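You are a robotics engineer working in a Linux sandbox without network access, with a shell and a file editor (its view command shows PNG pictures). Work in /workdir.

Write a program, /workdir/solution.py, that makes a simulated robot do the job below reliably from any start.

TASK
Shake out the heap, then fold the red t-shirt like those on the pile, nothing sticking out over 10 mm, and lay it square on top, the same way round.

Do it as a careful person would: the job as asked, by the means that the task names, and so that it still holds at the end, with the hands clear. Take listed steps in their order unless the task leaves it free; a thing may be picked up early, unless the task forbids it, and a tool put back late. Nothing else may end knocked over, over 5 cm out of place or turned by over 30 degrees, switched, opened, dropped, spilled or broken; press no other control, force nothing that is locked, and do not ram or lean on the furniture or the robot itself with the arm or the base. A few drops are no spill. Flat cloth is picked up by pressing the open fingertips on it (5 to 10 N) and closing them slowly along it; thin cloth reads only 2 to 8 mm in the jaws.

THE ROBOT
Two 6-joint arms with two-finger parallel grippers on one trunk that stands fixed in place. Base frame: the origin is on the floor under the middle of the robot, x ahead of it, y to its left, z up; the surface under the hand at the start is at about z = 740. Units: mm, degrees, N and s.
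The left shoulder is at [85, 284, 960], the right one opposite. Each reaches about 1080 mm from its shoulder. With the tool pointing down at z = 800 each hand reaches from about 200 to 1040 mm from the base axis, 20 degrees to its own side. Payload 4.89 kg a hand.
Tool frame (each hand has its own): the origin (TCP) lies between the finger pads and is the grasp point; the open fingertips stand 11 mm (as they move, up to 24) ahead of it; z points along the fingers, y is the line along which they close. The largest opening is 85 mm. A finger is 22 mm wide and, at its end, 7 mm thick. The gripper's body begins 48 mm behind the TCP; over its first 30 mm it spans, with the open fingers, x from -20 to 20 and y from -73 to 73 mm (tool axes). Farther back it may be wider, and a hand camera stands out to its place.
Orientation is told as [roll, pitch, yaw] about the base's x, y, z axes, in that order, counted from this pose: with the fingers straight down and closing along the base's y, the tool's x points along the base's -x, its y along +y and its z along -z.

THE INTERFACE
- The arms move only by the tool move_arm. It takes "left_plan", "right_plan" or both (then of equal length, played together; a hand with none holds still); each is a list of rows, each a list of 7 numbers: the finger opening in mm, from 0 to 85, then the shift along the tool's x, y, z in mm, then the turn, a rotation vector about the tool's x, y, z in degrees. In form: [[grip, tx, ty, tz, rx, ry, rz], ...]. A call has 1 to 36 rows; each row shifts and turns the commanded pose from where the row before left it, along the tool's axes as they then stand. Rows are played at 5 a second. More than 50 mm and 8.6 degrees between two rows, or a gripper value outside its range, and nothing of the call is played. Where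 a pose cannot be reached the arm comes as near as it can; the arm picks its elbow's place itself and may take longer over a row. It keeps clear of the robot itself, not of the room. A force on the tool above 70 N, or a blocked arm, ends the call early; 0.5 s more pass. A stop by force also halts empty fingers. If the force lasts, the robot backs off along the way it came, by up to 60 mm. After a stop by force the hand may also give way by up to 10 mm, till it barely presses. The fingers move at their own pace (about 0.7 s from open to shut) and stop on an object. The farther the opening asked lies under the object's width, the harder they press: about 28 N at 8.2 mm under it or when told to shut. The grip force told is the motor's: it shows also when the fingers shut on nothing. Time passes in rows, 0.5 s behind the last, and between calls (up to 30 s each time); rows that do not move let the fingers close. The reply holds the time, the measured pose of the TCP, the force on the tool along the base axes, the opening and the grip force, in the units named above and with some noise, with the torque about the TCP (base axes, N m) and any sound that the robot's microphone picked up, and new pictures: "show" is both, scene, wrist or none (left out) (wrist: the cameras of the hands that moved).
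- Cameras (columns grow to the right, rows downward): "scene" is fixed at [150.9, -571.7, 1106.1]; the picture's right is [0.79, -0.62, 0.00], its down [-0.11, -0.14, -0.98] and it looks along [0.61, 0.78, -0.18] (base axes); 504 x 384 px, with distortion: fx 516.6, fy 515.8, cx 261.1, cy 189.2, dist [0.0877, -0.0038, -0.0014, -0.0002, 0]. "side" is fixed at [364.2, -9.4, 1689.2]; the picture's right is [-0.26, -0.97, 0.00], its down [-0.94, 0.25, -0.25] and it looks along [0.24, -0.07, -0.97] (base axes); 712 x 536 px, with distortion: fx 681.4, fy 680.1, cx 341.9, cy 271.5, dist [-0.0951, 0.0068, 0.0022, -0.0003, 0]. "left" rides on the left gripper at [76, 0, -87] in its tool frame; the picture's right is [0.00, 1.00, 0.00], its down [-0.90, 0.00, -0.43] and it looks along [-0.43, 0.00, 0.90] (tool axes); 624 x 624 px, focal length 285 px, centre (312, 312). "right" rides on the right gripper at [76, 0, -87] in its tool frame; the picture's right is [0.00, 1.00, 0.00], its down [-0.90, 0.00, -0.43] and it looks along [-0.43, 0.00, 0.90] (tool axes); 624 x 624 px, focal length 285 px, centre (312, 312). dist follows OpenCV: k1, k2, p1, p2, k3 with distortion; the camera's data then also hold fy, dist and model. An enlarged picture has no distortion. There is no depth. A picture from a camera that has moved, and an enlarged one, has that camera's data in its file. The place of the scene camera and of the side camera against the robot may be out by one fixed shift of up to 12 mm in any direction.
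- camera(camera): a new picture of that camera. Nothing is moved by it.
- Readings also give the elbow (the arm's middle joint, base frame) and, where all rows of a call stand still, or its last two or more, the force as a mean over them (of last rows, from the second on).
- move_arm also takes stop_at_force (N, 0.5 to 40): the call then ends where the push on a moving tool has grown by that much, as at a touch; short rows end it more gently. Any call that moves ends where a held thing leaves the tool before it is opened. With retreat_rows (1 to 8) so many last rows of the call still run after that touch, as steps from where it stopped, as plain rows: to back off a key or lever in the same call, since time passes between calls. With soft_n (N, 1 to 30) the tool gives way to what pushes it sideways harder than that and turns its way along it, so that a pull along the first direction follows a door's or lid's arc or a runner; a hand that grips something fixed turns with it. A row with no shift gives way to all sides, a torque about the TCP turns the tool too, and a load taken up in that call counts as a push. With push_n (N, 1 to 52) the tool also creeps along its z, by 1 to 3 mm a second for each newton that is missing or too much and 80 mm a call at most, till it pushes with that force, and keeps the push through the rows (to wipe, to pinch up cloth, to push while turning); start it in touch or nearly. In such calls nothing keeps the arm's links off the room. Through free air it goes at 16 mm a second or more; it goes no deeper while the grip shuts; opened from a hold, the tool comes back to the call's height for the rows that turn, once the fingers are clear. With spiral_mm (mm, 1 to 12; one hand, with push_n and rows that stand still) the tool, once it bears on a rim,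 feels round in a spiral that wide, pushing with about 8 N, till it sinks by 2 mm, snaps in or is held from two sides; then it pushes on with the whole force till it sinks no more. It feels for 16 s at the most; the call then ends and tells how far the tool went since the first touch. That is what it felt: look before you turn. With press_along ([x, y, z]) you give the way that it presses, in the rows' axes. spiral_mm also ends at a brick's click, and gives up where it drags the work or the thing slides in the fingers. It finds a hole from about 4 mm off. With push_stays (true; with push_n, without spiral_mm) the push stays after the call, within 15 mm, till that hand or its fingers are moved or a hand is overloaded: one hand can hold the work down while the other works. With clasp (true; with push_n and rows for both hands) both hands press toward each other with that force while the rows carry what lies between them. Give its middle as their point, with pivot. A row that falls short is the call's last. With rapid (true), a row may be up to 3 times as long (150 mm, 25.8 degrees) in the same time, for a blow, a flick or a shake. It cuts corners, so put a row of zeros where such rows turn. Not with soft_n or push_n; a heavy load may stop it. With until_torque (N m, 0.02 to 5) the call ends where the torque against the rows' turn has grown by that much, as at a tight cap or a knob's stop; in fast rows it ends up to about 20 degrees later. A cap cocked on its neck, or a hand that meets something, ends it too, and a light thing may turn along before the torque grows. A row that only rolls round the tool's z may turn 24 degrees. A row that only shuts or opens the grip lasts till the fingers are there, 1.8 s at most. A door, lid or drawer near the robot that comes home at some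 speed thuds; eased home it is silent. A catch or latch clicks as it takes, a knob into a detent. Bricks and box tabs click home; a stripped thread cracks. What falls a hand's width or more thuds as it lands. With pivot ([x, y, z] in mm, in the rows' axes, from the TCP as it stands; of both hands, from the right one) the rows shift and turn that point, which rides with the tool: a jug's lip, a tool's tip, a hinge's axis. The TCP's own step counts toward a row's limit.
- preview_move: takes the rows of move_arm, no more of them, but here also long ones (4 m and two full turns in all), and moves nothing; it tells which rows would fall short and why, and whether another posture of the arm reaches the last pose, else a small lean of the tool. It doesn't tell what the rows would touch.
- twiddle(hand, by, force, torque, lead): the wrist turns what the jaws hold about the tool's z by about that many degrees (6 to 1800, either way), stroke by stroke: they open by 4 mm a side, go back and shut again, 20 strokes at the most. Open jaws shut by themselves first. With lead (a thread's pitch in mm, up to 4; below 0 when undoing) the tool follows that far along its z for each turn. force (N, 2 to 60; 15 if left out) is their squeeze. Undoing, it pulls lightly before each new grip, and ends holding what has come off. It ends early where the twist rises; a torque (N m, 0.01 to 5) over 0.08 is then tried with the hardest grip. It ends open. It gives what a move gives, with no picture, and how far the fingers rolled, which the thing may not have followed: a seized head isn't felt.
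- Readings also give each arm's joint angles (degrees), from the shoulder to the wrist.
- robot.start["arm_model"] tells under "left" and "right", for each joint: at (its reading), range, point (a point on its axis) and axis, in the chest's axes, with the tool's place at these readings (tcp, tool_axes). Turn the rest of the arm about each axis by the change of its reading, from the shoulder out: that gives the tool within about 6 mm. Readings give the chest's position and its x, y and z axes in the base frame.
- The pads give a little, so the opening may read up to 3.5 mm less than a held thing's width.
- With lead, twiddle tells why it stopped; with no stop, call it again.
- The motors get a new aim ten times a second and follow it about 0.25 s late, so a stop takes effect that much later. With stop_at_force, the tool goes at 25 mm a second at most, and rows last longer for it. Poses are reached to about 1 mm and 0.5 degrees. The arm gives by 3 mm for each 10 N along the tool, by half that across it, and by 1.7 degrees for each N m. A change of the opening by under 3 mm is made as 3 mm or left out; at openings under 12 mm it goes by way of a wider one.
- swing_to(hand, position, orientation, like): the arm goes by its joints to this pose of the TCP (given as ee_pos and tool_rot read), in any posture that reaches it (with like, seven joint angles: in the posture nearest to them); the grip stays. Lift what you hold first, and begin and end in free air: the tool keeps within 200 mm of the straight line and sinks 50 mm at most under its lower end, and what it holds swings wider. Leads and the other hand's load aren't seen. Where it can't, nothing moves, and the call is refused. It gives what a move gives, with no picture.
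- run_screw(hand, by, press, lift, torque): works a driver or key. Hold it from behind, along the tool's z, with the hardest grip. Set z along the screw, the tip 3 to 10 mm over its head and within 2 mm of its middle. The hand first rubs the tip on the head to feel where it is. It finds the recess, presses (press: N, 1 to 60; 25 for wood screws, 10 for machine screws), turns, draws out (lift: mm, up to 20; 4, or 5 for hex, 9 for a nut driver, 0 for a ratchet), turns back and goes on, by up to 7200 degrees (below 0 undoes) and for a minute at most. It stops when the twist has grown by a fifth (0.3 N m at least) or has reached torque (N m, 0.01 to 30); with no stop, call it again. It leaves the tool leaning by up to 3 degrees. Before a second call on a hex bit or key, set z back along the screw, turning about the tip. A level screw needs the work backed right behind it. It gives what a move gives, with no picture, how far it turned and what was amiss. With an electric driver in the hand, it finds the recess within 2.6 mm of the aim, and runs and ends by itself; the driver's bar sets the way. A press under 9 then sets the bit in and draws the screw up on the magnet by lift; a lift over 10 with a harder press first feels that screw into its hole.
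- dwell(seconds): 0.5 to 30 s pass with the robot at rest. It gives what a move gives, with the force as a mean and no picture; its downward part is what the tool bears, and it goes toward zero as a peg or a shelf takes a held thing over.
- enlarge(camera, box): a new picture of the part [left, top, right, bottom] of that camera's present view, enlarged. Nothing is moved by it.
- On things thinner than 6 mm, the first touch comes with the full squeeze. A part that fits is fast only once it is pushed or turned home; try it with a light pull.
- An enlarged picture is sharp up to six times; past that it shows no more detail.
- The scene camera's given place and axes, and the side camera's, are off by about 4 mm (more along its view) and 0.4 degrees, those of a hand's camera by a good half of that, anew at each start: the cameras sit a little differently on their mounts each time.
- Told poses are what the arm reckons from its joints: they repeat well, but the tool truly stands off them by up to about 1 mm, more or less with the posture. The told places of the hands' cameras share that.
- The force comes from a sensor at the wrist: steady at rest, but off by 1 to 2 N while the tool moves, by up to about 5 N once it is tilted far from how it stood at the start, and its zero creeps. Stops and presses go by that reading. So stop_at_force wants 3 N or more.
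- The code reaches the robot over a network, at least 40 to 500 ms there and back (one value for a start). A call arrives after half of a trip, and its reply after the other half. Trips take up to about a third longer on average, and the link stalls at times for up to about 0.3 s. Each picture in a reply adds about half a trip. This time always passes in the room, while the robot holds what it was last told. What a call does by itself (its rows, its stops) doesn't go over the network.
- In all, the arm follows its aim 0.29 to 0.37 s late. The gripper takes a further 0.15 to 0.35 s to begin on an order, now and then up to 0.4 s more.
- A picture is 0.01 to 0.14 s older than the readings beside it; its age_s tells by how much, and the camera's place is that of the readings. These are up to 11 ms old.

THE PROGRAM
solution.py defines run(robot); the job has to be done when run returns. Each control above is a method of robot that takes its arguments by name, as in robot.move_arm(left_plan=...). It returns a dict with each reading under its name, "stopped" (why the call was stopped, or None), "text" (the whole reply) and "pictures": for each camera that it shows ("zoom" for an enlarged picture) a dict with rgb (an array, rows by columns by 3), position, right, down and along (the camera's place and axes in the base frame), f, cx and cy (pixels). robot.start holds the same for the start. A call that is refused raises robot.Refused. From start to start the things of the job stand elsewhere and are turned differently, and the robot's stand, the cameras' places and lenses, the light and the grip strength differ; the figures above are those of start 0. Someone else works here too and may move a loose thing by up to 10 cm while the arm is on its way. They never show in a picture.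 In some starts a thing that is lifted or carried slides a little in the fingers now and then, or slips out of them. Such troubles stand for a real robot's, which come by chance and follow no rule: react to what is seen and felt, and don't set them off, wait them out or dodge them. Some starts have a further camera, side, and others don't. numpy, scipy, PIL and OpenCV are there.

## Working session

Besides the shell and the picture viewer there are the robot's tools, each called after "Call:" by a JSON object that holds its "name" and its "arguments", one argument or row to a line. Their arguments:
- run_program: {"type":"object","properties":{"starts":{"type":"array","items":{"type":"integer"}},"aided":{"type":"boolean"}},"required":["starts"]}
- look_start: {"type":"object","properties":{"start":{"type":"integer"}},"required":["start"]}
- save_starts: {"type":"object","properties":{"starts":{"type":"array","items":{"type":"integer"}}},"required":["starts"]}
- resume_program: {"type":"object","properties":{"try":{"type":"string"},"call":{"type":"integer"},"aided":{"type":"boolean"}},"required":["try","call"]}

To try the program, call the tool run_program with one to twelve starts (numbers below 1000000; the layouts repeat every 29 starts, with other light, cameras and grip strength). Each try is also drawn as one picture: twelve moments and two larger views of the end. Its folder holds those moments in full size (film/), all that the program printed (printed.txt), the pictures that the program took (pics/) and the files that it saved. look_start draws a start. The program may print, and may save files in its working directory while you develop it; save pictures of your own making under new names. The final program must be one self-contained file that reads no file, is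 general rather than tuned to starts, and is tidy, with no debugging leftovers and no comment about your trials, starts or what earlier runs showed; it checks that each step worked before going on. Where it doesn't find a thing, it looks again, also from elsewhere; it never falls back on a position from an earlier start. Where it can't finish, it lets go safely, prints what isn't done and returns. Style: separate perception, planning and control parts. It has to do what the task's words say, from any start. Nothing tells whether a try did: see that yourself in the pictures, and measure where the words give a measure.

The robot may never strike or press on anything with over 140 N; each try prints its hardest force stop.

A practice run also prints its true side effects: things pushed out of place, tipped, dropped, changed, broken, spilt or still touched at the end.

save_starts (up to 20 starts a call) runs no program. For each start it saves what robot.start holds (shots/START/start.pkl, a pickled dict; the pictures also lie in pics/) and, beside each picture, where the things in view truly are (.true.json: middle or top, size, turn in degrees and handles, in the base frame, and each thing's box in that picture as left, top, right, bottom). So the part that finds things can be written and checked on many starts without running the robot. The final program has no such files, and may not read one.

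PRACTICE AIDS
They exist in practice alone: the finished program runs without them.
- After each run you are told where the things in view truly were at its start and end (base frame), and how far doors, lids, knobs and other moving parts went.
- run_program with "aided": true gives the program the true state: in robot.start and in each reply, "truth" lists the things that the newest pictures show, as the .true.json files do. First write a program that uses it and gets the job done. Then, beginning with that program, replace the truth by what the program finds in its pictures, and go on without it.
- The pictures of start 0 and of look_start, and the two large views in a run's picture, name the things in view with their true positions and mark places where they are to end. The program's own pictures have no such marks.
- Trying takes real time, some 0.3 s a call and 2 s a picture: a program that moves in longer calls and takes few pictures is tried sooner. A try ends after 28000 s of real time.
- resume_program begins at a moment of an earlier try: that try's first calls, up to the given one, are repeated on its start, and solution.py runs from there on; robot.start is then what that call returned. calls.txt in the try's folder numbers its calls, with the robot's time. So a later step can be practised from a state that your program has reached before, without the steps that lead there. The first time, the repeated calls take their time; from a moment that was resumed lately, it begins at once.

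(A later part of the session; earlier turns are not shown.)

```bash
cd /workdir && cat src/c_planning.py
```

```text
# ======================================================================================
# Planning
# ======================================================================================

@dataclass(frozen=True)
class Hold:
    """A pinch across an edge: one finger so deep on the cloth, the other outside.

    On many layers the hand leans outward, so that the outer finger still reaches down.
    """
    edge: np.ndarray
    inward: np.ndarray
    depth: float = 22.0
    opening: float = 32.0
    lean: float = 0.0
    z: float = TABLE + 5

    @property
    def point(self):
        return self.edge + self.depth * self.inward

    @property
    def drag(self):
        """How the closing fingers draw the whole shirt along."""
        return (2 - self.opening / 2) * self.inward

    def pose(self):
        middle = self.point - self.opening / 2 * self.inward
        return Pose(at(middle, self.z), heading(self.inward) - 90, -self.lean * self.inward, self.opening)

    def is_clear(self, room):
        """Whether the fingers stand on the table and keep off the other things on it."""
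        fingers = np.array([self.point, self.point - self.opening * self.inward])
        return room.on_table(fingers).min() > -4 and room.over_table(fingers).min() > 16


def assign(tracks):
    """Share tracks out to the hands.  Returns ({hand: poses}, margin); below 0 it can't be done."""
    options = {}
    for (number, track), hand, flip in itertools.product(enumerate(tracks), HANDS, range(-540, 541, 180)):
        if max(abs(pose.yaw + flip) for pose in track) > 235:
            continue
        poses = [within_reach(hand, pose.but(yaw=pose.yaw + flip), level_fingers=k == 0)
                 for k, pose in enumerate(track)]
        postures = [Posture(hand, pose) for pose in poses]
        margin = min(min(10 * p.reach, 10 * p.from_trunk, 4 * p.twist, 4 * p.above_table) for p in postures)
        strain = [np.subtract(a.lean, b.lean) for a, b in zip(poses, track)]
        cost = (abs(strain[0] @ toward(poses[0].yaw + 90)) * 4 + length(strain[0]) + length(strain[-1]) / 2
                + abs(poses[0].yaw) / 15)
        options.setdefault((number, hand), []).append((poses, postures, margin, cost))
    best = (-np.inf, {}, -1000.0)
    for hands in itertools.permutations(HANDS, len(tracks)):
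        for choice in itertools.product(*[options.get(key, []) for key in enumerate(hands)]):
            margin = min(option[2] for option in choice)
            if len(choice) == 2:
                margin = min([margin] + [a.gap(b) for a, b in zip(choice[0][1], choice[1][1])])
            worth = min(margin, 70) + 5 * min(margin, 10) - sum(option[3] for option in choice)
            if worth > best[0]:
                best = (worth, {hand: option[0] for hand, option in zip(hands, choice)}, margin)
    return best[1:]


def lookout(hand, target, height):
    """A pose from which the hand's camera looks down on the target, a little from its own side."""
    ideal = target + np.array([-0.07 * height, 140.0 * SIDE[hand]])
    for retreat in range(0, 700, 15):
        place = ideal + retreat * unit(ARM_BASE[hand][:2] - ideal)
        off = np.degrees(np.arctan2(target - place, height))
        lean = -np.array([off[0] - 4, off[1] - np.clip(off[1], -14, 14)])
        pose = Pose(np.zeros(3), 0.0, lean, 85.0)
        pose = pose.but(tip=at(place, TABLE + height) - pose.axes() @ [76, 0, -111])
        if Posture(hand, pose).reach > 20:
            break
    return within_reach(hand, pose)


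def arm_distance(hand, points):
    return np.linalg.norm(points - ARM_BASE[hand][:2], axis=-1)


@dataclass(frozen=True)
class Spread:
    """One round of lifting, shaking and laying the shirt out by drawing it over the table.

    The footprint is how it will lie: u is the way it is drawn, the holds end at u = 0, v = offsets.
    While it is shaken the second hold is higher than the first by the tilt, in degrees, so that
    cloth hanging over the line between them slides off.
    """
    kind: str
    holds: tuple
    offsets: tuple
    footprint: np.ndarray
    angles: tuple
    tilt: float = 0.0
    least_room: float = -np.inf

    @property
    def drop(self):
        return float(-self.footprint[:, 0].min())


DRAW = 100.0


def sites(room, spread):
    """For each direction the best place to lay the shirt out, the best first."""
    outline = trace(spread.footprint, 18.0)[0]
    swept = np.vstack([outline - [DRAW * part, 0] for part in (0.5, 1.0)])
    outline = np.vstack([outline] + [outline.mean(axis=0) * (1 - part) + part * outline[::5] for part in (0.3, 0.65)])
    places = WORKSPACE.xy[::4, ::4][room.table[::4, ::4] > 10][:, None]
    found = []
    for angle, penalty in spread.angles:
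        turn = Frame(np.zeros(2), angle)
        points = places + turn.world(outline)
        clearance = np.minimum(room.on_table(points).min(axis=1),
                               room.over_table(places + turn.world(swept)).min(axis=1) + 15)
        cost = penalty - np.minimum(clearance, 45) - 2 * np.minimum(clearance, 15)
        cost += np.maximum(340 - points[..., 0].min(axis=1), 0)
        distances = np.array([arm_distance(hand, points) for hand in HANDS])
        cost += 0.5 * np.maximum(distances.min(axis=0).max(axis=1) - 850, 0)
        cost += 0.5 * np.maximum(330 - distances.min(axis=(0, 2)), 0)
        if len(spread.holds) == 2:
            cost += 0.15 * np.maximum(distances.max(axis=(0, 2)) - 880, 0)
        start = places[:, 0] - (spread.drop + DRAW) * turn.u
        cost += 0.4 * np.maximum(275 - start[:, 0], 0)
        cost += 0.3 * np.maximum(np.min([arm_distance(hand, start) for hand in HANDS], axis=0) - 820, 0)
        if clearance[cost.argmin()] > spread.least_room:
            found.append((cost.min(), Frame(places[cost.argmin(), 0], angle)))
    return [frame for _, frame in sorted(found, key=lambda item: item[0])]


def spread_tracks(spread, site):
    """Key poses of each hold: pinch, lift, shake, hang over the site, start of the draw, down."""
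    points = np.array([hold.point for hold in spread.holds])
    ends = site.world([(0, offset) for offset in spread.offsets])
    if len(points) == 2:
        turn = wrap(heading(ends[0] - ends[1]) - heading(points[0] - points[1]))
    else:
        turn = wrap(site.angle - heading(spread.holds[0].inward), 180)
    high = TABLE + spread.drop + 55
    middle = site.world((-spread.drop / 2, 0))
    draw = spread.drop + DRAW
    while draw > spread.drop and min(site.world((-draw, offset))[0] for offset in spread.offsets) < 290:
        draw -= 5
    narrowing, rise = toward(spread.tilt)
    tracks = []
    for hold, end, lift in zip(spread.holds, ends, (-0.7, 1.3)):
        pinch = hold.pose()
        hanging = end - site.origin
        halfway = Frame(np.zeros(2), -turn / 2).world(hanging)
        yaw = pinch.yaw + turn
        if spread.kind in ("ends", "sleeves"):
            yaw += np.clip(wrap(heading(-hanging) - heading(hold.inward) - turn), -60, 60)
        tracks.append([pinch, Pose(pinch.tip + 70 * UP, pinch.yaw),
                       Pose(at((points.mean(axis=0) + middle) / 2 + halfway, high - 40), (pinch.yaw + yaw) / 2),
                       Pose(at(middle + narrowing * hanging, high + lift * rise * length(hanging)), yaw),
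                       Pose(at(middle + hanging, high), yaw),
                       Pose(at(end - draw * site.u, TABLE + spread.drop + 12), yaw),
                       Pose(at(end - (spread.drop - 65) * site.u, TABLE + spread.drop - 65), yaw),
                       Pose(at(end - 45 * site.u, TABLE + 48), yaw, 12 * site.u),
                       Pose(at(end, TABLE + 16), yaw, 25 * site.u)])
    return tracks


def plan_spread(room, spread):
    """Returns ({hand: key poses}, site), or None if the arms can't do this round anywhere."""
    for site in sites(room, spread)[:6]:
        plan, margin = assign(spread_tracks(spread, site))
        if margin > 8:
            return plan, site
    return None


def fan(*middles, spread=30, step=10):
    return tuple((middle + off, 0.3 * abs(off)) for middle in middles for off in range(-spread, spread + 1, step))


def tip_hold(cloth, tip):
    """A hold on a point that sticks out, the jaws closing toward the cloth behind it."""
    near = cloth.points[np.linalg.norm(cloth.points - tip, axis=1) < 35]
    return Hold(tip, unit(near.mean(axis=0) - tip), 26, 36)


def cuff_hold(cuff):
    return Hold(cuff.origin, -cuff.u, 18, 30)


def corner_hold(cloth, corner, outward, sideways, inset=15.0, **size):
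    """A hold across the edge that faces outward, next to the corner it makes with the sideways edge."""
    side = cloth.edge_along(corner - 22 * outward - 40 * sideways, sideways)
    return Hold(cloth.edge_along(side - inset * sideways - 15 * outward, outward), -outward, **size)


def hem_spreads(cloth, corners):
    """Take the hem by its corners and draw the shirt out on its face, away from the robot.

    Where the arms would cross for that, it is first drawn out sideways.
    """
    across = unit(corners[0] - corners[1])
    outward = np.array([across[1], -across[0]])
    holds = tuple(corner_hold(cloth, corner, outward, side * across) for corner, side in zip(corners, (1, -1)))
    slack = np.clip(2 * HEM[1] - 6 - length(corners[0] - corners[1]), 0, 30)
    half = (length(holds[0].point - holds[1].point) + slack) / 2
    offsets = (half, -half) if cloth.print is None else (-half, half)
    away = Spread("hem", holds, offsets, PATTERN - [HEM[0] - holds[0].depth, 0], fan(0))
    sideways = replace(away, kind="turn", angles=fan(90, -90, step=15), least_room=5.0)
    return [away, sideways, replace(sideways, offsets=offsets[::-1])]


def single_spread(hold):
    footprint = np.array([(20, 45), (-425, 110), (-425, -110), (20, -45)], float)
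    return Spread("single", (hold,), (0.0,), footprint, fan(0, 180, spread=45, step=15))


def pair_spread(kind, holds):
    """Take both ends of the shirt, the first one to the left, and draw it out toward the robot."""
    half = np.clip(length(holds[0].point - holds[1].point) + 14, 260, 385) / 2
    footprint = np.array([(25, half + 20), (-90, half + 10), (-110, 160), (-260, 150), (-260, -150),
                          (-110, -160), (-90, -half - 10), (25, -half - 20)], float)
    return Spread(kind, tuple(holds), (-half, half), footprint, fan(180), tilt=50.0)


def end_hold(cloth, direction):
    """A hold on the end of the shirt in a direction, and whether that end is a sleeve."""
    tip = cloth.farthest(direction)
    cuffs = [cuff for cuff in find_cuffs(cloth) if length(tip - cuff.origin) < 70]
    return (cuff_hold(cuffs[0]), True) if cuffs else (tip_hold(cloth, tip), False)


def sleeve_holds(fit):
    """Holds on the sleeves of a shirt whose yoke lies open: the wearer's right one first."""
    cloth, holds = fit.cloth, []
    for side in (1, -1) if cloth.print is None else (-1, 1):
        expected = fit.frame.world(on_side((140, 208), side))
        cuffs = [cuff for cuff in find_cuffs(cloth) if length(cuff.origin - expected) < 60]
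        tip = cloth.outline[np.linalg.norm(cloth.outline - fit.frame.world(on_side(SLEEVE, side)), axis=1).argmin()]
        holds.append(cuff_hold(cuffs[0]) if cuffs else tip_hold(cloth, tip))
    return holds


def heap_holds(cloth):
    """Holds by which a heap may be lifted: cuffs first, then the points that stick out most."""
    middle = cloth.points.mean(axis=0)
    radii = np.linalg.norm(cloth.outline - middle, axis=1)
    peaks = np.nonzero(radii == ndimage.maximum_filter1d(radii, 41, mode="wrap"))[0]
    return ([cuff_hold(cuff) for cuff in find_cuffs(cloth)]
            + [tip_hold(cloth, cloth.outline[k]) for k in sorted(peaks, key=lambda k: -radii[k])])


def middle_hold(cloth, pile):
    """A pinch into the midst of the cloth, on the pile if it lies there."""
    depth = cloth.grid.depth(cloth.mask)
    on_pile = np.abs(pile.frame.local(cloth.grid.xy)).max(axis=-1) < pile.width / 2 - 25
    place = cloth.grid.xy[np.unravel_index(np.argmax(depth + 500 * (on_pile & (depth > 18))), depth.shape)]
    return Hold(place - (0, 20), toward(90), 40, 40, z=(pile.top if pile.distance(place) < 30 else TABLE) + 10)


def streak(history, *kinds):
    """The kinds of the latest rounds, as far back as they are among these."""
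    return list(itertools.takewhile(lambda kind: kind in kinds, (kind for kind, _ in reversed(history))))


def next_spreads(fit, room, pile, history):
    """The rounds that may open the shirt further, the best first.  History holds (kind, site) of those done.

    Drawn out by one cuff it shows the other; drawn out by both it shows its hem; drawn out by the
    hem it lies flat.
    """
    cloth, rounds = fit.cloth, []
    corners, singles = find_hem(cloth), len(streak(history, "single"))
    holds = heap_holds(cloth)
    if corners and len(streak(history, "hem")) < 2 and len(streak(history, "hem", "turn")) < 4:
        rounds += hem_spreads(cloth, corners)
    if fit.shows_yoke():
        sleeves = sleeve_holds(fit)
        if "sleeves" not in streak(history, "sleeves", "hem", "turn", "ends"):
            rounds += [pair_spread("sleeves", sleeves), pair_spread("sleeves", sleeves[::-1])]
        holds.insert(0, sleeves[0])
    if singles:
        drawn = history[-1][1].u
        (first, _), (second, is_cuff) = end_hold(cloth, drawn), end_hold(cloth, -drawn)
        if is_cuff or singles > 1:
            rounds.append(pair_spread("ends", (first, second)))
        holds.insert(0, second)
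    rounds += [single_spread(hold) for hold in holds]
    return ([spread for spread in rounds if all(hold.is_clear(room) for hold in spread.holds)]
            + [single_spread(middle_hold(cloth, pile))])


def fold_track(hold, goal, height, end_z, lean=35.0):
    """Carry a held edge over in an arc and set it down at the goal."""
    pinch = hold.pose()
    start, way = pinch.tip[:2], unit(goal - hold.point)
    track = [pinch]
    for part, rise, tilt in ((0.14, 0.5, 0.0), (0.32, 0.88, 0.1), (0.5, 1.0, 0.3), (0.7, 0.88, 0.6),
                             (0.88, 0.5, 0.9), (1.0, 0.0, 1.0)):
        z = pinch.tip[2] + part * (end_z - pinch.tip[2]) + rise * height
        track.append(Pose(at(start + part * (goal - start), z), pinch.yaw, tilt * lean * way))
    return track


HEM_TAPER = 9.0


def side_holds(cloth, frame, side):
    """Holds on the sleeve and on the hem of one side; None for an end that is folded in already."""
    outward = side * frame.v
    upper, lower = 84, cloth.end(frame, side * 60) - 16
    sleeve, hem = cloth.half_width(frame, upper, side), cloth.half_width(frame, lower, side)
    return [Hold(frame.world((upper, side * min(188, sleeve + 8))), -outward, 28, 28) if sleeve > 145 else None,
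            Hold(frame.world((lower, side * hem)), -outward, 19, 28) if hem > 120 else None]


def ready_to_fold(fit, room, history):
    """Whether the shirt was just laid out flat on its face, its collar toward the robot, with room round it."""
    laid = len(streak(history, "hem"))
    if not laid or not fit.lies_flat() or fit.cloth.print is not None or abs(fit.frame.angle) > 45:
        return False
    holds = [hold for side in (1, -1) for hold in side_holds(fit.cloth, fit.frame, side)]
    return all(holds) and (laid > 1 or all(hold.is_clear(room) for hold in holds))


def side_fold_tracks(cloth, frame, side, half_width):
    """Fold one side onto the back, the sleeve turned back on it.

    The hem end is made narrower, as it will lie under the other half.
    """
    own, opposite = (cloth.half_width(frame, 345, sign) for sign in (side, -side))
    narrow = half_width - HEM_TAPER
    hem_fold = narrow + np.clip(narrow - opposite if opposite < 115 else (own - opposite) / 2, -10, 10)
    tracks = []
    for hold, fold, z in zip(side_holds(cloth, frame, side), (half_width + 1, hem_fold - 6), (TABLE + 21, TABLE + 17)):
        if hold:
            radius = side * frame.local(hold.point)[1] - fold
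            goal = hold.point + hold.drag + (2 * radius - 5) * hold.inward
            tracks.append(fold_track(hold, goal, min(radius + 5, 0.6 * radius + 20), z))
    return tracks


def side_errors(cloth, frame, side, half_width):
    """By how much a folded side is too wide, at places along it."""
    return np.array([cloth.half_width(frame, u, side) - half_width + HEM_TAPER * (u - 40) / 330
                     for u in range(40, 371, 10)])


def hem_fold_tracks(cloth, frame):
    """Bring the hem over to just short of the shoulders, so that the front will hide it."""
    hem = np.mean([cloth.end(frame, v) for v in (-50, 0, 50)])
    middle = (cloth.half_width(frame, 60, 1) - cloth.half_width(frame, 60, -1)) / 2
    holds = [corner_hold(cloth, frame.world((hem, side * cloth.half_width(frame, hem - 25, side))),
                         frame.u, side * frame.v, 16) for side in (1, -1)]
    held = frame.local([hold.point for hold in holds])
    shift = middle - held[:, 1].mean()
    return [fold_track(hold, frame.world((hem - u - 5, v + shift)) + hold.drag, 115, TABLE + 26)
            for hold, (u, v) in zip(holds, held)]


def crease_tracks(packet, pile, beyond):
    """Lift the packet by its crease, let it touch down beyond the pile's collar and draw it over the pile."""
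    frame, half = Frame(packet.frame.origin, packet.frame.angle + 180), packet.length / 2
    turn = wrap(pile.frame.angle - frame.angle)
    drop = packet.length - 16
    end = 21 - half - np.clip(35 - beyond, 0, 14)
    tracks = []
    for side in (1, -1):
        v = side * (packet.width / 2 - 22)
        pinch = Hold(packet.cloth.edge_along(frame.world((0, v)), frame.u), -frame.u, 24, 38, 8, TABLE + 6).pose()
        lifting = [(half - 25, TABLE + 75), (0, TABLE + drop - 25), (30 - half, pile.top + drop + 15)]
        laying = [(half + beyond, drop + 15, 0), (half + beyond - 25, drop - 5, 0), (half - 50, drop - 50, 0),
                  (end + 49, 62, 15), (end, 22, 30)]
        tracks.append([pinch] + [Pose(at(frame.world((u, v)), z), pinch.yaw) for u, z in lifting]
                      + [Pose(at(pile.frame.world((u, v)), pile.top + z), pinch.yaw + turn, -lean * pile.frame.u)
                         for u, z, lean in laying])
    return tracks


def transfer_tracks(packet, pile):
    """The way onto the pile that touches down as far out as is useful and the arms reach."""
    for beyond in range(45, -6, -5):
        tracks = crease_tracks(packet, pile, beyond)
        if assign(tracks)[1] > 0:
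            break
    return tracks
```

```bash
cd /workdir && cat src/d_control.py src/e_task.py
```

```text
# ======================================================================================
# Control
# ======================================================================================

EMPTY_JAWS, FULL_JAWS = 1.0, 14.0


class Mishap(Exception):
    """A step didn't go as planned."""


class Missed(Mishap):
    """The cloth wasn't taken; it still lies as it did, though perhaps elsewhere."""


class Slipped(Mishap):
    """The cloth slid out of a hand."""


class Hands:
    """Moves the two hands along poses and keeps their latest readings."""

    def __init__(self, robot):
        self.robot, self.reading = robot, robot.start
        self.grip = {hand: 85.0 for hand in HANDS}

    def pose(self, hand):
        axes = Rotation.from_euler("xyz", self.reading[hand + "_tool_rot"], degrees=True).as_matrix() @ POINTING_DOWN
        tip = np.array(self.reading[hand + "_ee_pos"], float) + FINGERTIP * axes[:, 2]
        back = -axes[:, 2]
        lean = unit(back[:2]) * np.degrees(np.arccos(np.clip(back[2], -1, 1)))
        yaw = heading(Rotation.from_rotvec([lean[1], -lean[0], 0], degrees=True).apply(-axes[:, 0]))
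        bearing = arm_heading(hand, tip + TOOL_LENGTH * back)
        return Pose(tip, bearing + wrap(yaw - bearing), lean, self.grip[hand])

    @staticmethod
    def row(start, goal):
        axes = start.axes()
        turn = Rotation.from_matrix(axes.T @ goal.axes()).as_rotvec(degrees=True)
        return [float(value) for value in (goal.grip, *(axes.T @ (goal.tcp() - start.tcp())), *turn)]

    def split(self, keys, step):
        """Steps through the key poses, short enough for one row each; the hands keep in time."""
        here = {hand: self.pose(hand) for hand in keys}
        paths = {hand: [] for hand in keys}
        for k in range(max(len(poses) for poses in keys.values())):
            goal = {hand: poses[min(k, len(poses) - 1)] for hand, poses in keys.items()}
            rows = np.array([self.row(here[hand], goal[hand]) for hand in keys])
            turn = max(abs(goal[hand].yaw - here[hand].yaw) for hand in keys)
            count = int(np.ceil(max(0.5, np.linalg.norm(rows[:, 1:4], axis=1).max() / step,
                                    np.linalg.norm(rows[:, 4:], axis=1).max() / 8, turn / 8)))
            for hand in keys:
                paths[hand] += [here[hand].blend(goal[hand], (n + 1) / count) for n in range(count)]
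            here = goal
        return paths

    def play(self, paths, **options):
        """Play one pose a row; raises Mishap if the hands don't get to the end."""
        for first in range(0, len(next(iter(paths.values()))), 36):
            part = {hand: path[first:first + 36] for hand, path in paths.items()}
            plans = {hand + "_plan": [self.row(a, b) for a, b in zip([self.pose(hand)] + path, path)]
                     for hand, path in part.items()}
            try:
                self.reading = self.robot.move_arm(**plans, **options)
            except self.robot.Refused as refusal:
                raise Mishap(f"a move was refused ({refusal})") from refusal
            self.grip.update({hand: path[-1].grip for hand, path in part.items()})
            stop = self.reading["stopped"]
            if stop:
                raise (Slipped if "left the tool" in stop else Mishap)(stop)
            if "push_n" not in options and any(length(self.pose(hand).tip - path[-1].tip) > 20
                                               for hand, path in part.items()):
                raise Mishap("a hand fell short of its goal")

    def move(self, keys, step=46.0, rest=0, **options):
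        paths = self.split(keys, step)
        paths = self.split({hand: [within_reach(hand, pose, spare=4.0) for pose in path]
                            for hand, path in paths.items()}, 49.0)
        self.play({hand: path + path[-1:] * rest for hand, path in paths.items()}, **options)

    def least_gap(self, keys):
        paths = self.split(keys, 46.0)
        count = len(next(iter(paths.values())))
        return min(Posture("left", paths["left"][k] if "left" in paths else self.pose("left")).gap(
            Posture("right", paths["right"][k] if "right" in paths else self.pose("right"))) for k in range(count))

    def travel(self, goals, then=None, **options):
        """Bring the empty hands to their goals, above the things on the table and past each other."""
        def raised(pose, z):
            return pose.but(tip=at(pose.tip, max(pose.tip[2], z)))

        start = {hand: raised(self.pose(hand), TABLE + 110) for hand in HANDS}
        goals = {hand: goals.get(hand) or Pose(at((480, 400 * SIDE[hand]), TABLE + 380), grip=85.0) for hand in HANDS}
        apart = {hand: start[hand].blend(goals[hand], 0.5).shifted([0, 130 * SIDE[hand], 60]) for hand in HANDS}
        routes = [{hand: [start[hand], goals[hand]] for hand in HANDS},
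                  {hand: [start[hand], raised(apart[hand], TABLE + 300), goals[hand]] for hand in HANDS}]
        routes += [{first: [start[first], goals[first], goals[first]],
                    other(first): [start[other(first)], start[other(first)], goals[other(first)]]} for first in HANDS]
        route = max(routes, key=lambda keys: min(self.least_gap(keys), 20))
        self.move({hand: route[hand] + (then or {}).get(hand, []) for hand in HANDS}, **options)

    def photo(self, hand):
        neighbour = Posture(other(hand), self.pose(other(hand)))
        return Photo(self.reading["pictures"][hand], neighbour, self.grip[hand] > 80)

    def photos(self, goals):
        self.travel(goals, rest=1, show="wrist")
        return [self.photo(hand) for hand in HANDS]

    def hover(self, poses):
        """Stand above the places of a pinch; returns what each hand sees from there."""
        self.travel({hand: pose.shifted(80 * UP) for hand, pose in poses.items()}, rest=1, show="wrist")
        return {hand: self.photo(hand) for hand in poses}

    def pinch(self, poses, force=7.0):
        """Press the open fingertips on the cloth and shut them."""
        def touching(pose):
            axes = pose.axes()
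            return pose.shifted(UP * (11 * abs(axes[2, 0]) + pose.grip / 2 * abs(axes[2, 1])))

        self.move({hand: [touching(pose).shifted(18 * UP), touching(pose)] for hand, pose in poses.items()})
        for rows in (4, 10):
            self.play({hand: [self.pose(hand)] * rows for hand in poses}, push_n=force)
            if all(self.reading[hand + "_force"][2] > force / 2 for hand in poses):
                break
        self.play({hand: [self.pose(hand).but(grip=0.0)] for hand in poses})
        if not all(EMPTY_JAWS <= self.reading[hand + "_width"] <= FULL_JAWS for hand in poses):
            self.release(poses)
            raise Missed("the fingers didn't get the cloth")

    def release(self, hands, opening=26.0):
        """Open a little, slip the fingers out along their length and rise."""
        keys = {}
        for hand in hands:
            pose = self.pose(hand).but(grip=opening)
            out = pose.shifted(-30 * pose.axes()[:, 2])
            keys[hand] = [pose, out, out.shifted(50 * UP)]
        self.move(keys, step=30)

    def shake(self, hands, direction):
        beats = [(45, 30), (45, 30), (-45, 0), (-45, 0), (45, 30), (45, 30), (0, 0), (0, 0)]
        self.play({hand: [within_reach(hand, self.pose(hand).shifted(at(along * direction, up)), spare=4.0)
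                          for along, up in beats] for hand in hands}, rapid=True)

    def carry(self, plan, step, opening):
        """Pinch at the first pose of each hand, follow the others and let go."""
        self.pinch({hand: poses[0] for hand, poses in plan.items()})
        self.move({hand: poses[1:] for hand, poses in plan.items()}, step)
        self.release(plan, opening)

    def spread(self, plan, direction):
        """Pinch, lift, shake, draw the cloth out over the table and let go."""
        self.pinch({hand: poses[0] for hand, poses in plan.items()})
        self.move({hand: poses[1:4] for hand, poses in plan.items()})
        self.shake(plan, direction)
        self.move({hand: poses[4:] for hand, poses in plan.items()}, 42)
        self.release(plan)

    def let_go(self, place):
        """Lay whatever the hands still hold on the table round a free place, and open them."""
        shut = [hand for hand in HANDS if self.reading[hand + "_width"] < FULL_JAWS]
        holding = {hand: self.pose(hand).but(grip=0.0) for hand in shut if self.reading[hand + "_width"] >= EMPTY_JAWS}
        middle = np.mean([pose.tip for pose in holding.values()] or [at(place, TABLE)], axis=0)
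        if middle[2] > TABLE + 90:
            poses = {hand: self.pose(hand).but(grip=0.0, lean=(0.0, 0.0)) for hand in shut}
            with suppress(Mishap):
                self.move({hand: [pose.shifted(at(place, max(middle[2], TABLE + 300)) - middle),
                                  pose.shifted(at(place, TABLE + (60 if hand in holding else 260)) - middle)]
                           for hand, pose in poses.items()}, 35)
        for _ in range(2 if shut else 0):
            with suppress(Mishap):
                return self.release(shut)


# ======================================================================================
# Task
# ======================================================================================

VANTAGES = [(560, 220, 1140, 14), (640, 200, 1140, 0), (720, 220, 1120, -14),
            (560, 480, 1160, 0), (760, 450, 1140, -10), (450, 150, 1200, 0)]
TRIES = 4
ATTEMPTS = 6
LAST_START, TIME_LIMIT = 850.0, 1250.0


class Job:
    """The steps of the job, each checked by a fresh look at the shirt."""

    def __init__(self, robot):
        self.hands = Hands(robot)
        self.room = self.pile = self.cloth = None
        self.doubted = False
        self.attempts = 0
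        self.stage = "shaken out"

    @property
    def time(self):
        return self.hands.reading["t"]

    @property
    def may_start_over(self):
        return self.attempts < ATTEMPTS and self.time < LAST_START

    def demand(self, faults):
        """Give up this attempt over any fault, as long as another one can follow."""
        if faults and self.may_start_over:
            raise Mishap(" and ".join(faults))

    # Looking

    def survey(self):
        """Look over the table until the shirt and the pile are found; returns the shirt's place."""
        photos = []
        for x, y, z, lean in VANTAGES:
            photos += self.hands.photos({hand: Pose(at((x, y * SIDE[hand]), z), 0.0, (lean, 0.0), 85.0)
                                         for hand in HANDS})
            if len(photos) < 6:
                continue
            shirt, pile = spot_shirt(photos), spot_pile(photos)
            if shirt is not None and (pile or self.pile):
                self.room = self.room or Room(bare_table(photos, shirt) | under_shirt(photos, shirt))
                if pile and self.measure_pile(pile[0]) or self.pile:
                    return shirt
        raise Mishap("the red t-shirt or the pile isn't to be seen")

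    def measure_pile(self, place):
        for height in (330, 420, 500):
            photos = self.hands.photos({hand: lookout(hand, place, height) for hand in HANDS})
            pile, spotted = find_pile(photos), spot_pile(photos)
            if pile:
                self.pile = pile
                return True
            place = spotted[0] if spotted else place
        return False

    def look(self, place, height=480, z=TABLE + 4):
        """See the whole shirt, looking elsewhere if it isn't at the place."""
        for _ in range(TRIES):
            photos = self.hands.photos({hand: lookout(hand, place, height) for hand in HANDS})
            middle = spot_shirt(photos)
            if middle is None:
                place = self.survey()
                continue
            self.cloth = Cloth(photos, middle, z)
            if self.cloth.whole:
                self.room = self.room.updated(photos, middle)
                return self.cloth
            place, height = self.cloth.middle, min(height + 70, 560)
        raise Mishap("the whole shirt doesn't come into view")

    def look_at_strip(self, frame):
        """The frame of the shirt as it lies on its face."""
        found = find_collar(self.look(frame.world((190, 0)), 450), frame.angle)
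        if found is None:
            raise Mishap("the collar doesn't lie flat")
        return found

    def look_at_packet(self, frame, floor):
        return Packet(self.look(frame.origin, floor - TABLE + 320, floor + 14), frame.angle)

    # Handling

    def approach(self, plan):
        """Go above the holds and make sure that the shirt still lies there."""
        photos = self.hands.hover({hand: poses[0] for hand, poses in plan.items()})
        moved = any(has_moved(self.cloth, photo, plan[hand][0].tip[:2]) for hand, photo in photos.items())
        self.doubted = moved and not self.doubted
        if self.doubted:
            raise Missed("the shirt lies elsewhere now")

    def spread(self, rounds):
        """Do the first of these rounds that the arms can; returns its kind and site."""
        for spread in rounds:
            planned = plan_spread(self.room, spread)
            if planned:
                plan, site = planned
                self.approach(plan)
                self.hands.spread(plan, site.u)
                self.look(site.world((-spread.drop / 2, 0)))
                return spread.kind, site
        raise Mishap("the hands can't get at the shirt")

    def carry(self, tracks, step, opening):
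        """Move the cloth along the tracks; returns False if it wasn't taken and still lies as it did."""
        plan, margin = assign(tracks)
        if margin < -15:
            raise Mishap("the hands can't get at the shirt there")
        try:
            self.approach(plan)
            self.hands.carry(plan, step, opening)
        except Missed:
            return False
        return True

    # Steps

    def shake_out(self):
        """Spread the shirt until it lies flat on its face; returns its frame."""
        self.stage = "shaken out"
        history, misses = [], 0
        while not ready_to_fold(fit := Fit(self.cloth), self.room, history):
            if self.time > TIME_LIMIT:
                raise Mishap("it doesn't come to lie flat")
            rounds = next_spreads(fit, self.room, self.pile, history)
            try:
                history.append(self.spread(rounds[misses // 2 % len(rounds):]))
                misses = 0
            except Missed:
                misses += 1
                self.look(self.cloth.middle)
            except Slipped:
                history = []
                self.recover()
        return find_collar(self.cloth, fit.frame.angle) or fit.frame

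    def fold_sides(self, frame):
        """Fold both sides in; the second makes up for what the first came out too wide or narrow."""
        self.stage = "folded"
        half_width = self.pile.width / 2 - 1
        aim = half_width - 5
        for side in (1, -1):
            for _ in range(TRIES):
                tracks = side_fold_tracks(self.cloth, frame, side, aim)
                if not tracks:
                    break
                self.carry(tracks, 25, 22)
                frame = self.look_at_strip(frame)
            errors = side_errors(self.cloth, frame, side, half_width)
            if np.abs(errors).max() > 22:
                self.demand(["a side isn't folded straight"])
            aim = half_width - np.clip(np.median(errors), -4, 9)
        return frame

    def fold_in_half(self, frame):
        """Fold the hem up; returns the packet, which lies on its face."""
        for _ in range(TRIES):
            if self.carry(hem_fold_tracks(self.cloth, frame), 35, 28):
                packet = self.look_at_packet(Frame(frame.world((100, 0)), frame.angle + 180), TABLE)
                self.demand(packet.faults(self.pile))
                return packet
            frame = self.look_at_strip(frame)
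        raise Mishap("the fingers don't get the hem")

    def stack(self, packet):
        """Lay the packet on the pile, face up; returns what is wrong with it there."""
        self.stage = "laid on the pile"
        for _ in range(TRIES):
            if not self.measure_pile(self.pile.frame.origin):
                self.survey()
            if self.carry(transfer_tracks(packet, self.pile), 35, 34):
                packet = self.look_at_packet(self.pile.frame, self.pile.top)
                faults = packet.faults(self.pile) + packet.misplacings(self.pile)
                self.demand(faults)
                return faults
            packet = self.look_at_packet(packet.frame, TABLE)
        raise Mishap("the fingers don't get the folded shirt")

    def let_go(self):
        if self.room:
            self.hands.let_go(self.room.roomiest())

    def recover(self):
        """Put down what the hands hold and find the shirt again."""
        self.let_go()
        self.look(self.room.roomiest() if self.cloth else self.survey(), 480 if self.cloth else 330)

    def do(self):
        """Returns what is left undone."""
        while True:
            self.attempts += 1
            try:
                self.recover()
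                return self.stack(self.fold_in_half(self.fold_sides(self.shake_out())))
            except Mishap as mishap:
                if not self.may_start_over:
                    return [f"the shirt isn't {self.stage}: {mishap}"]
                print(f"Starting over: {mishap}.")


def run(robot):
    job = Job(robot)
    try:
        undone = job.do()
    finally:
        job.let_go()
        with suppress(Mishap):
            job.hands.travel({})
    print("Not done: " + "; ".join(undone) + "." if undone else "The shirt lies folded on the pile.")
```

```bash
cd /workdir && cat dev/devlog.py dev/layouts.py dev/mk.sh dev/ed.py dev/t19.py dev/fin.py dev/close.py; ls runs
```

```text
import time
def log(*a):
    with open('log.txt','a') as f: print(*a,file=f)
_T=[time.time()]; _N=[0]; SHOWN=[None]
def _wrap(cls,name):
    def deco(f):
        old=getattr(cls,name); setattr(cls,name,lambda self,*a,**k:f(old,self,*a,**k))
    return deco
@_wrap(Hands,'play')
def _(old,s,paths,**o):
    if SHOWN[0] and 'show' not in o and any(p[-1].grip==0 for p in paths.values()): o['show']=SHOWN[0]
    try: old(s,paths,**o)
    except Mishap as m: log('  MISHAP',m); raise
    finally:
        r=s.reading
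        log('  move',len(next(iter(paths.values()))),*[k for k in o if k!='show'],'t',r['t'],'real %.0f'%(time.time()-_T[0]),*['%s %s %d %s e%.0f w%s %s'%(h[0],s.pose(h).tip.round().astype(int).tolist(),round(s.pose(h).yaw),np.round(s.pose(h).lean).astype(int).tolist(),length(s.pose(h).tip-v[-1].tip),r[h+'_width'],r[h+'_force']) for h,v in paths.items()]); _T[0]=time.time()
        tr=r.get('truth')
        for t in ((tr['things'] if isinstance(tr,dict) else tr) if tr else []):
            if 'red' in t['name'] and 'shirt' in t['name']: log('  TRUE',{k:t[k] for k in ('centre','corners','own_corners','neck','lies_open','top_z')})
def dump(name,cloth,marks=(),polys=(),new=True):
    photos=cloth.photos; half=270 if cloth.area>45000 or np.ptp(cloth.outline,axis=0).max()>300 else 180
    g=Grid(cloth.middle-half,cloth.middle+half,half/270); rgb,seen=photos[0].rectify(g,cloth.z); b,s2=photos[-1].rectify(g,cloth.z)
    first=(seen&~s2)|(seen&(g.xy[...,1]>cloth.middle[1]))
    im=np.ascontiguousarray(np.clip(np.where(first[...,None],rgb,b)[::-1,::-1,::-1]*200,0,255).astype('u1'))
    px=lambda P:np.round((539-(np.asarray(P,float)-g.low)/g.step)[...,::-1]).astype('i4')
    for P in polys: cv2.polylines(im,[px(P)],True,(255,0,0),1,cv2.LINE_AA)
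    for P in marks: cv2.circle(im,tuple(int(c) for c in px(P)),4,(0,160,0),-1)
    _N[0]+=new; cv2.putText(im,'%s %s'%(name,cloth.middle.round()),(4,530),0,0.6,(160,0,160),1); cv2.imwrite('v%02d.png'%_N[0],im)
@_wrap(Job,'look')
def _(old,s,*a,**k):
    c=old(s,*a,**k); dump('t%.0f'%s.hands.reading['t'],c,polys=[s.pile.corners()] if s.pile else []); log('LOOK',_N[0],'area',c.area,'print',c.print); return c
@_wrap(Job,'approach')
def _(old,s,plan):
    dump('t%.0f'%s.hands.reading['t'],s.cloth,[p[k].tip[:2] for p in plan.values() for k in ((0,) if p[3].tip[2]>1000 else (0,-1))],[s.pile.corners()],False)
    try: old(s,plan)
    except Missed as m: log('MISSED',m); raise
@_wrap(Job,'measure_pile')
def _(old,s,*a):
    r=old(s,*a); p=s.pile
    log('PILE',r,*([p.frame.origin.round(),round(p.frame.angle,1),round(p.length),round(p.width),round(p.top)] if p else [])); return r
_ps=plan_spread
def plan_spread(room,sp):
    r=_ps(room,sp); log('SPREAD',sp.kind,r and (list(r[0]),r[1])); return r

@_wrap(Job,'look_at_strip')
def _(old,s,*a):
    f=old(s,*a); c=s.cloth
    for sd in (1,-1): log('WIDTH',[int(c.half_width(f,u,sd)) for u in (28,45,70,100,130,160,200,240,280,320,360)],'end',[int(c.end(f,v)) for v in (-60,0,60)])
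    return f
@_wrap(Job,'look_at_packet')
def _(old,s,*a):
    p=old(s,*a); P=s.pile.frame.local(p.cloth.outline)
    log('PACKET',p.frame.origin.round(),'ang %.1f L %.0f W %.0f fill %.2f out %.1f lead %.1f'%(p.frame.angle,p.length,p.width,p.cloth.area/p.length/p.width,p.sticking_out(),p.collar_lead()),p.faults(s.pile),'onpile',P.min(0).round(),P.max(0).round(),'turn %.1f'%wrap(p.frame.angle-s.pile.frame.angle),p.misplacings(s.pile))
    s.hands.robot.camera(camera='scene')
    return p
_print=print
def print(*a,**k):
    if 'file' not in k: log('PRINT',*a)
    _print(*a,**k)
PILES={0: (618, -203, 17), 1: (814, -159, 25), 2: (793, -260, -27), 3: (738, -488, -36), 4: (566, -255, -35), 5: (817, -389, 12), 6: (699, -337, -12), 7: (769, -291, 31), 8: (660, -244, -4), 9: (617, -132, 17), 10: (714, -298, 2), 11: (650, -308, 11), 12: (602, -345, 29), 13: (610, -224, 5), 14: (754, -336, 29), 15: (789, -280, -34), 16: (709, -271, -1), 17: (765, -111, 10), 18: (684, -238, -11), 19: (729, -192, -21), 20: (783, -251, 3), 21: (597, -225, -12), 22: (542, -186, 18), 23: (589, -250, 23), 24: (607, -323, -3), 25: (644, -246, -37), 26: (805, -303, -31), 27: (727, -259, -5), 28: (757, -364, -1)}
def layout(pile): return min(PILES,key=lambda k:length(pile.frame.origin-PILES[k][:2])+abs(pile.frame.angle-PILES[k][2]))
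#!/bin/bash
cd /workdir; cat src/[a-z]_*.py dev/devlog.py "$@" > solution.py; python3 -c "import ast;ast.parse(open('solution.py').read())"
def sub(path, old, new, count=1):
    s=open(path).read(); assert old in s, (path, old[:60]); open(path,'w').write(s.replace(old,new,count))
def between(path, a, b, new):
    s=open(path).read(); i=s.index(a); j=s.index(b,i) if b else len(s); open(path,'w').write(s[:i]+new+s[j:])
A,B,C,D,T=['/workdir/src/'+n for n in ('a_geometry.py','b_perception.py','c_planning.py','d_control.py','e_task.py')]
import sys,time,copy; sys.path.insert(0,'dev')
from load import *
exec(open('dev/layouts.py').read(),S.__dict__); S._wrap=lambda *a:(lambda f:f); exec(open('dev/e13.py').read(),S.__dict__)
np.set_printoptions(precision=0,suppress=True)
P=S.Packet(cloth_of(looks('018_start9')[-2],754),0); c=P.cloth
for s,(x,y,a) in S.PILES.items():
    pile=S.Pile(S.Frame(np.array([x,y],float),a),189,172,781,50)
    Q=copy.copy(P); Q.cloth=copy.copy(c); d=np.array([470,y+300])-P.frame.origin
    Q.cloth.grid=copy.copy(c.grid); Q.cloth.grid.low=c.grid.low+d; Q.frame=S.Frame(P.frame.origin+d,P.frame.angle)
    out=[]
    for tr in (S.crease_tracks(Q,pile),S.open_end_tracks(Q,pile)):
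        plan,m=S.assign(tr); out+=['margin %.0f'%m,[int(S.length(p.lean)) for p in plan['left']], int(min(S.Posture('left',p).reach for p in plan['left']))]
    print(s,(x,y,a),*out)
import sys,re,ast,numpy as np
exec(open('dev/layouts.py').read().split('def ')[0])
run=sys.argv[1]
for s in sys.argv[2:]:
    L=open(f'runs/{run}_start{s}/log.txt').read().split('\n'); x,y,a=PILES[int(s)%29]; a=np.radians(a); R=np.array([[np.cos(a),np.sin(a)],[-np.sin(a),np.cos(a)]])
    P=[l for l in L if l.startswith('PACKET')]; T=[l for l in L if l.startswith('  TRUE')]
    seq=''.join(l.split()[1][:2].capitalize() for l in L if l.startswith('SPREAD') and 'None' not in l)
    out=[f'{s}({int(s)%29}) {seq}']
    for l in P[-2:]:
        m=re.search(r'L (\d+) W (\d+) fill (\S+) out (\S+) lead (\S+) (\[.*?\]) onpile (.*) turn (\S+) (.*)',l); on=abs(float(m[8]))<90
        out.append('%sx%s f%s o%s l%s'%m.groups()[:5]+(' '+re.sub(r'[.\[\]]','',' '.join(m[7].split()))+' t'+m[8]+' '+m[6]+m[9] if on else ''))
    if T and len(P)>1:
        t=ast.literal_eval(T[-1][7:]); loc=lambda p:np.round((np.array(p)[...,:2]-(x,y))@R.T).astype(int).tolist()
        out.append('\n    true c %s hem %s neck %s top %d'%(loc(t['corners']),loc(t['own_corners'][:2]),loc(t['neck']),t['top_z']))
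    print(' | '.join(out).replace('[][]',''))
# close.py run out starts...: last look from each hand camera, rectified in the pile's frame, plus the scene view
import sys; ARG=sys.argv[1:]
exec(open('dev/load.py').read()); exec(open('dev/layouts.py').read().split('def ')[0])
ims=[]; SZ=int(ARG[2])
for s in ARG[3:]:
    run=f'{ARG[0]}_start{s}'; x,y,a=PILES[int(s)%29]; F=S.Frame(np.array([x,y],float),a)
    last=sorted(glob.glob(f'runs/{run}/pics/*_left.png'))[-1]; row=[]
    for f in (last,last.replace('left','right')):
        ph=photo(f); g=S.Grid((-135,-135),(135,135),270/SZ); g.xy=F.world(g.xy[:SZ,:SZ]); im=show(ph.rectify(g,802)[0])
        c=lambda u,v:(int(SZ/2-v*SZ/270),int(SZ/2-u*SZ/270)); cv2.rectangle(im,c(99.5,90),c(-99.5,-90),(255,0,0),1); row.append(im)
    sc=sorted(glob.glob(f'runs/{run}/pics/*_scene.png'))[-1]; P=pic(sc); d=np.array([x,y,790.])-P['position']; z=d@P['along']
    px_,py_=P['cx']+P['f']*(d@P['right'])/z,P['cy']+P['f']*(d@P['down'])/z; k=SZ/(P['f']*300/z)
    row.append(cv2.warpAffine(P['rgb'][...,::-1].copy(),np.array([[k,0,SZ/2-k*px_],[0,k,SZ/2-k*py_]]),(SZ,SZ),flags=cv2.INTER_CUBIC))
    cv2.putText(row[0],s,(4,16),0,0.6,(255,0,255),2); ims+=row
tile(ims,6,ARG[1])
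003_start0
004_start0
004_start13
004_start19
004_start9
005_start0
005_start13
005_start17
005_start19
005_start21
005_start22
005_start8
005_start9
006_start21
007_start21
008_start21
009_start21
010_start0
010_start1
010_start10
010_start12
010_start14
010_start2
010_start3
010_start4
010_start5
010_start6
010_start7
010_start9
011_start0
011_start22
011_start4
011_start9
012_start21
013_start0
013_start22
013_start4
013_start9
014_start0
015_start9
016_start22
017_start0
017_start21
017_start4
017_start9
018_start0
018_start22
018_start4
018_start9
019_start9
020_start9
021_start9
022_start30
022_start31
022_start34
022_start35
022_start36
022_start39
022_start40
022_start41
023_start42
023_start43
023_start44
023_start45
023_start46
023_start47
023_start48
023_start49
023_start52
023_start53
023_start54
023_start55
024_start30
024_start31
024_start36
024_start40
024_start41
024_start42
024_start43
024_start46
024_start47
024_start49
024_start52
024_start54
025_start36
026_start60
026_start63
026_start64
026_start65
026_start68
026_start70
026_start72
026_start73
026_start74
026_start77
026_start83
026_start84
027_start21
```

```bash
cd /workdir && cat dev/load.py; grep -h "PACKET\|PILE\|PRINT" runs/026_start70/log.txt runs/026_start84/log.txt runs/026_start60/log.txt; ls runs/026_start70 runs/026_start70/pics; ls shots | head -40
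```

```text
import glob,json,cv2,numpy as np,sys
src=''.join(open(f).read() for f in sorted(glob.glob('/workdir/src/[a-z]_*.py')))
import types; S=types.ModuleType('S'); sys.modules['S']=S; exec(compile(src,'S','exec'),S.__dict__)
def log(*a): print(*a)
S.log=log
def pic(path):
    p=json.load(open(path.replace('.png','.json'))); p['rgb']=cv2.imread(path)[...,::-1].copy(); return p
def photo(path):
    p=pic(path); ph=S.Photo(p)
    if 'zoom' in path:
        ph.clear[:]=1; ph.clear[ph.rgb.max(-1)<0.3]=0; ph.clear[:2]=ph.clear[-2:]=0; ph.clear[:,:2]=ph.clear[:,-2:]=0
    return ph
def truth(s):
    T={}
    for f in glob.glob(f'/workdir/shots/{s%29}/pics/*.true.json'):
        for t in json.load(open(f))['things']: T[t['name']]=t
    return T
def show(rgb): return np.ascontiguousarray(np.clip(rgb[::-1,::-1,::-1]*200,0,255).astype('u1'))
def px(grid,P):
    c=(np.asarray(P,float)-grid.low)/grid.step; n=np.array(grid.xy.shape[:2])-1; return np.round((n-c)[...,::-1]).astype('i4')
def tile(ims,cols,out,size=None):
    if size: ims=[cv2.resize(i,None,fx=size/max(i.shape),fy=size/max(i.shape),interpolation=cv2.INTER_AREA) for i in ims]
    h=max(i.shape[0] for i in ims); w=max(i.shape[1] for i in ims); rows=(len(ims)+cols-1)//cols; M=np.zeros((rows*h,cols*w,3),'u1')
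    for k,im in enumerate(ims): M[k//cols*h:k//cols*h+im.shape[0],k%cols*w:k%cols*w+im.shape[1]]=im
    cv2.imwrite(out,M)
def looks(run):
    """pairs of pictures taken with open jaws from lookouts, in order"""
    out=[]
    for f in sorted(glob.glob(f'/workdir/runs/{run}/pics/*_left.json')):
        g=f.replace('_left','_right')
        try: a,b=json.load(open(f)),json.load(open(g))
        except FileNotFoundError: continue
        if abs(a["position"][2]-b["position"][2])<6 and a["position"][2]>1050 and abs(a["position"][1]-b["position"][1])<330: out.append([f[:-5]+'.png',g[:-5]+'.png'])
    return out
def cloth_of(pair,z=744):
    ph=[photo(f) for f in pair]; return S.Cloth(ph,S.spot_shirt(ph),z)
PILE True [ 599. -347.] 29.1 189 173 786
PACKET [457. -66.] ang 182.7 L 196 W 177 fill 0.90 out 2.5 lead 9.5 [] onpile [-95. 205.] [132. 425.] turn 153.6 ["its front doesn't lie on top", 'it lies askew', "it lies off the pile's edges"]
PILE True [ 599. -348.] 29.1 190 173 786
PRINT Not done: the shirt isn't laid on the pile: the hands can't get at the shirt there.
PILE True [ 804. -302.] -31.2 190 173 780
PACKET [522.   2.] ang 176.7 L 193 W 172 fill 0.92 out 1.7 lead 10.3 [] onpile [-511.    6.] [-281.  229.] turn -152.1 ["its front doesn't lie on top", 'it lies askew', "it lies off the pile's edges"]
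PILE True [ 804. -303.] -31.2 190 173 779
PRINT Not done: the shirt isn't laid on the pile: the hands can't get at the shirt there.
PILE True [ 791. -261.] -26.9 191 173 779
PACKET [471. -39.] ang 200.4 L 195 W 177 fill 0.91 out 2.5 lead 9.8 [] onpile [-505.  -62.] [-261.  175.] turn -132.7 ["its front doesn't lie on top", 'it lies askew', "it lies off the pile's edges"]
PILE True [ 790. -261.] -27.0 191 173 780
PACKET [ 789. -262.] ang -25.0 L 210 W 193 fill 0.84 out 10.4 lead 10.4 ["it isn't square", 'something sticks out at a side'] onpile [-106.  -96.] [106.  98.] turn 2.0 []
PRINT Not done: it isn't square; something sticks out at a side.
runs/026_start70:
calls.txt
film
film.png
log.txt
pics
printed.txt
solution.py
v01.png
v02.png
v03.png
v04.png
v05.png
v06.png
v07.png

runs/026_start70/pics:
000_left.json
000_left.png
000_right.json
000_right.png
000_scene.json
000_scene.png
000_side.json
000_side.png
001_left.json
001_left.png
001_right.json
001_right.png
002_left.json
002_left.png
002_right.json
002_right.png
003_left.json
003_left.png
003_right.json
003_right.png
005_left.json
005_left.png
005_right.json
005_right.png
007_left.json
007_left.png
007_right.json
007_right.png
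008_left.json
008_left.png
008_right.json
008_right.png
020_left.json
020_left.png
020_right.json
020_right.png
022_left.json
022_left.png
022_right.json
022_right.png
034_left.json
034_left.png
034_right.json
034_right.png
036_left.json
036_left.png
036_right.json
036_right.png
049_left.json
049_left.png
049_right.json
049_right.png
051_left.json
051_left.png
051_right.json
051_right.png
059_left.json
059_left.png
059_right.json
059_right.png
060_left.json
060_left.png
060_right.json
060_right.png
068_left.json
068_left.png
068_right.json
068_right.png
069_left.json
069_left.png
069_right.json
069_right.png
077_left.json
077_left.png
077_right.json
077_right.png
078_scene.json
078_scene.png
079_left.json
079_left.png
079_right.json
079_right.png
0
1
10
11
12
13
14
15
16
17
18
19
2
20
21
22
23
24
25
26
27
28
3
4
5
6
7
8
9
```

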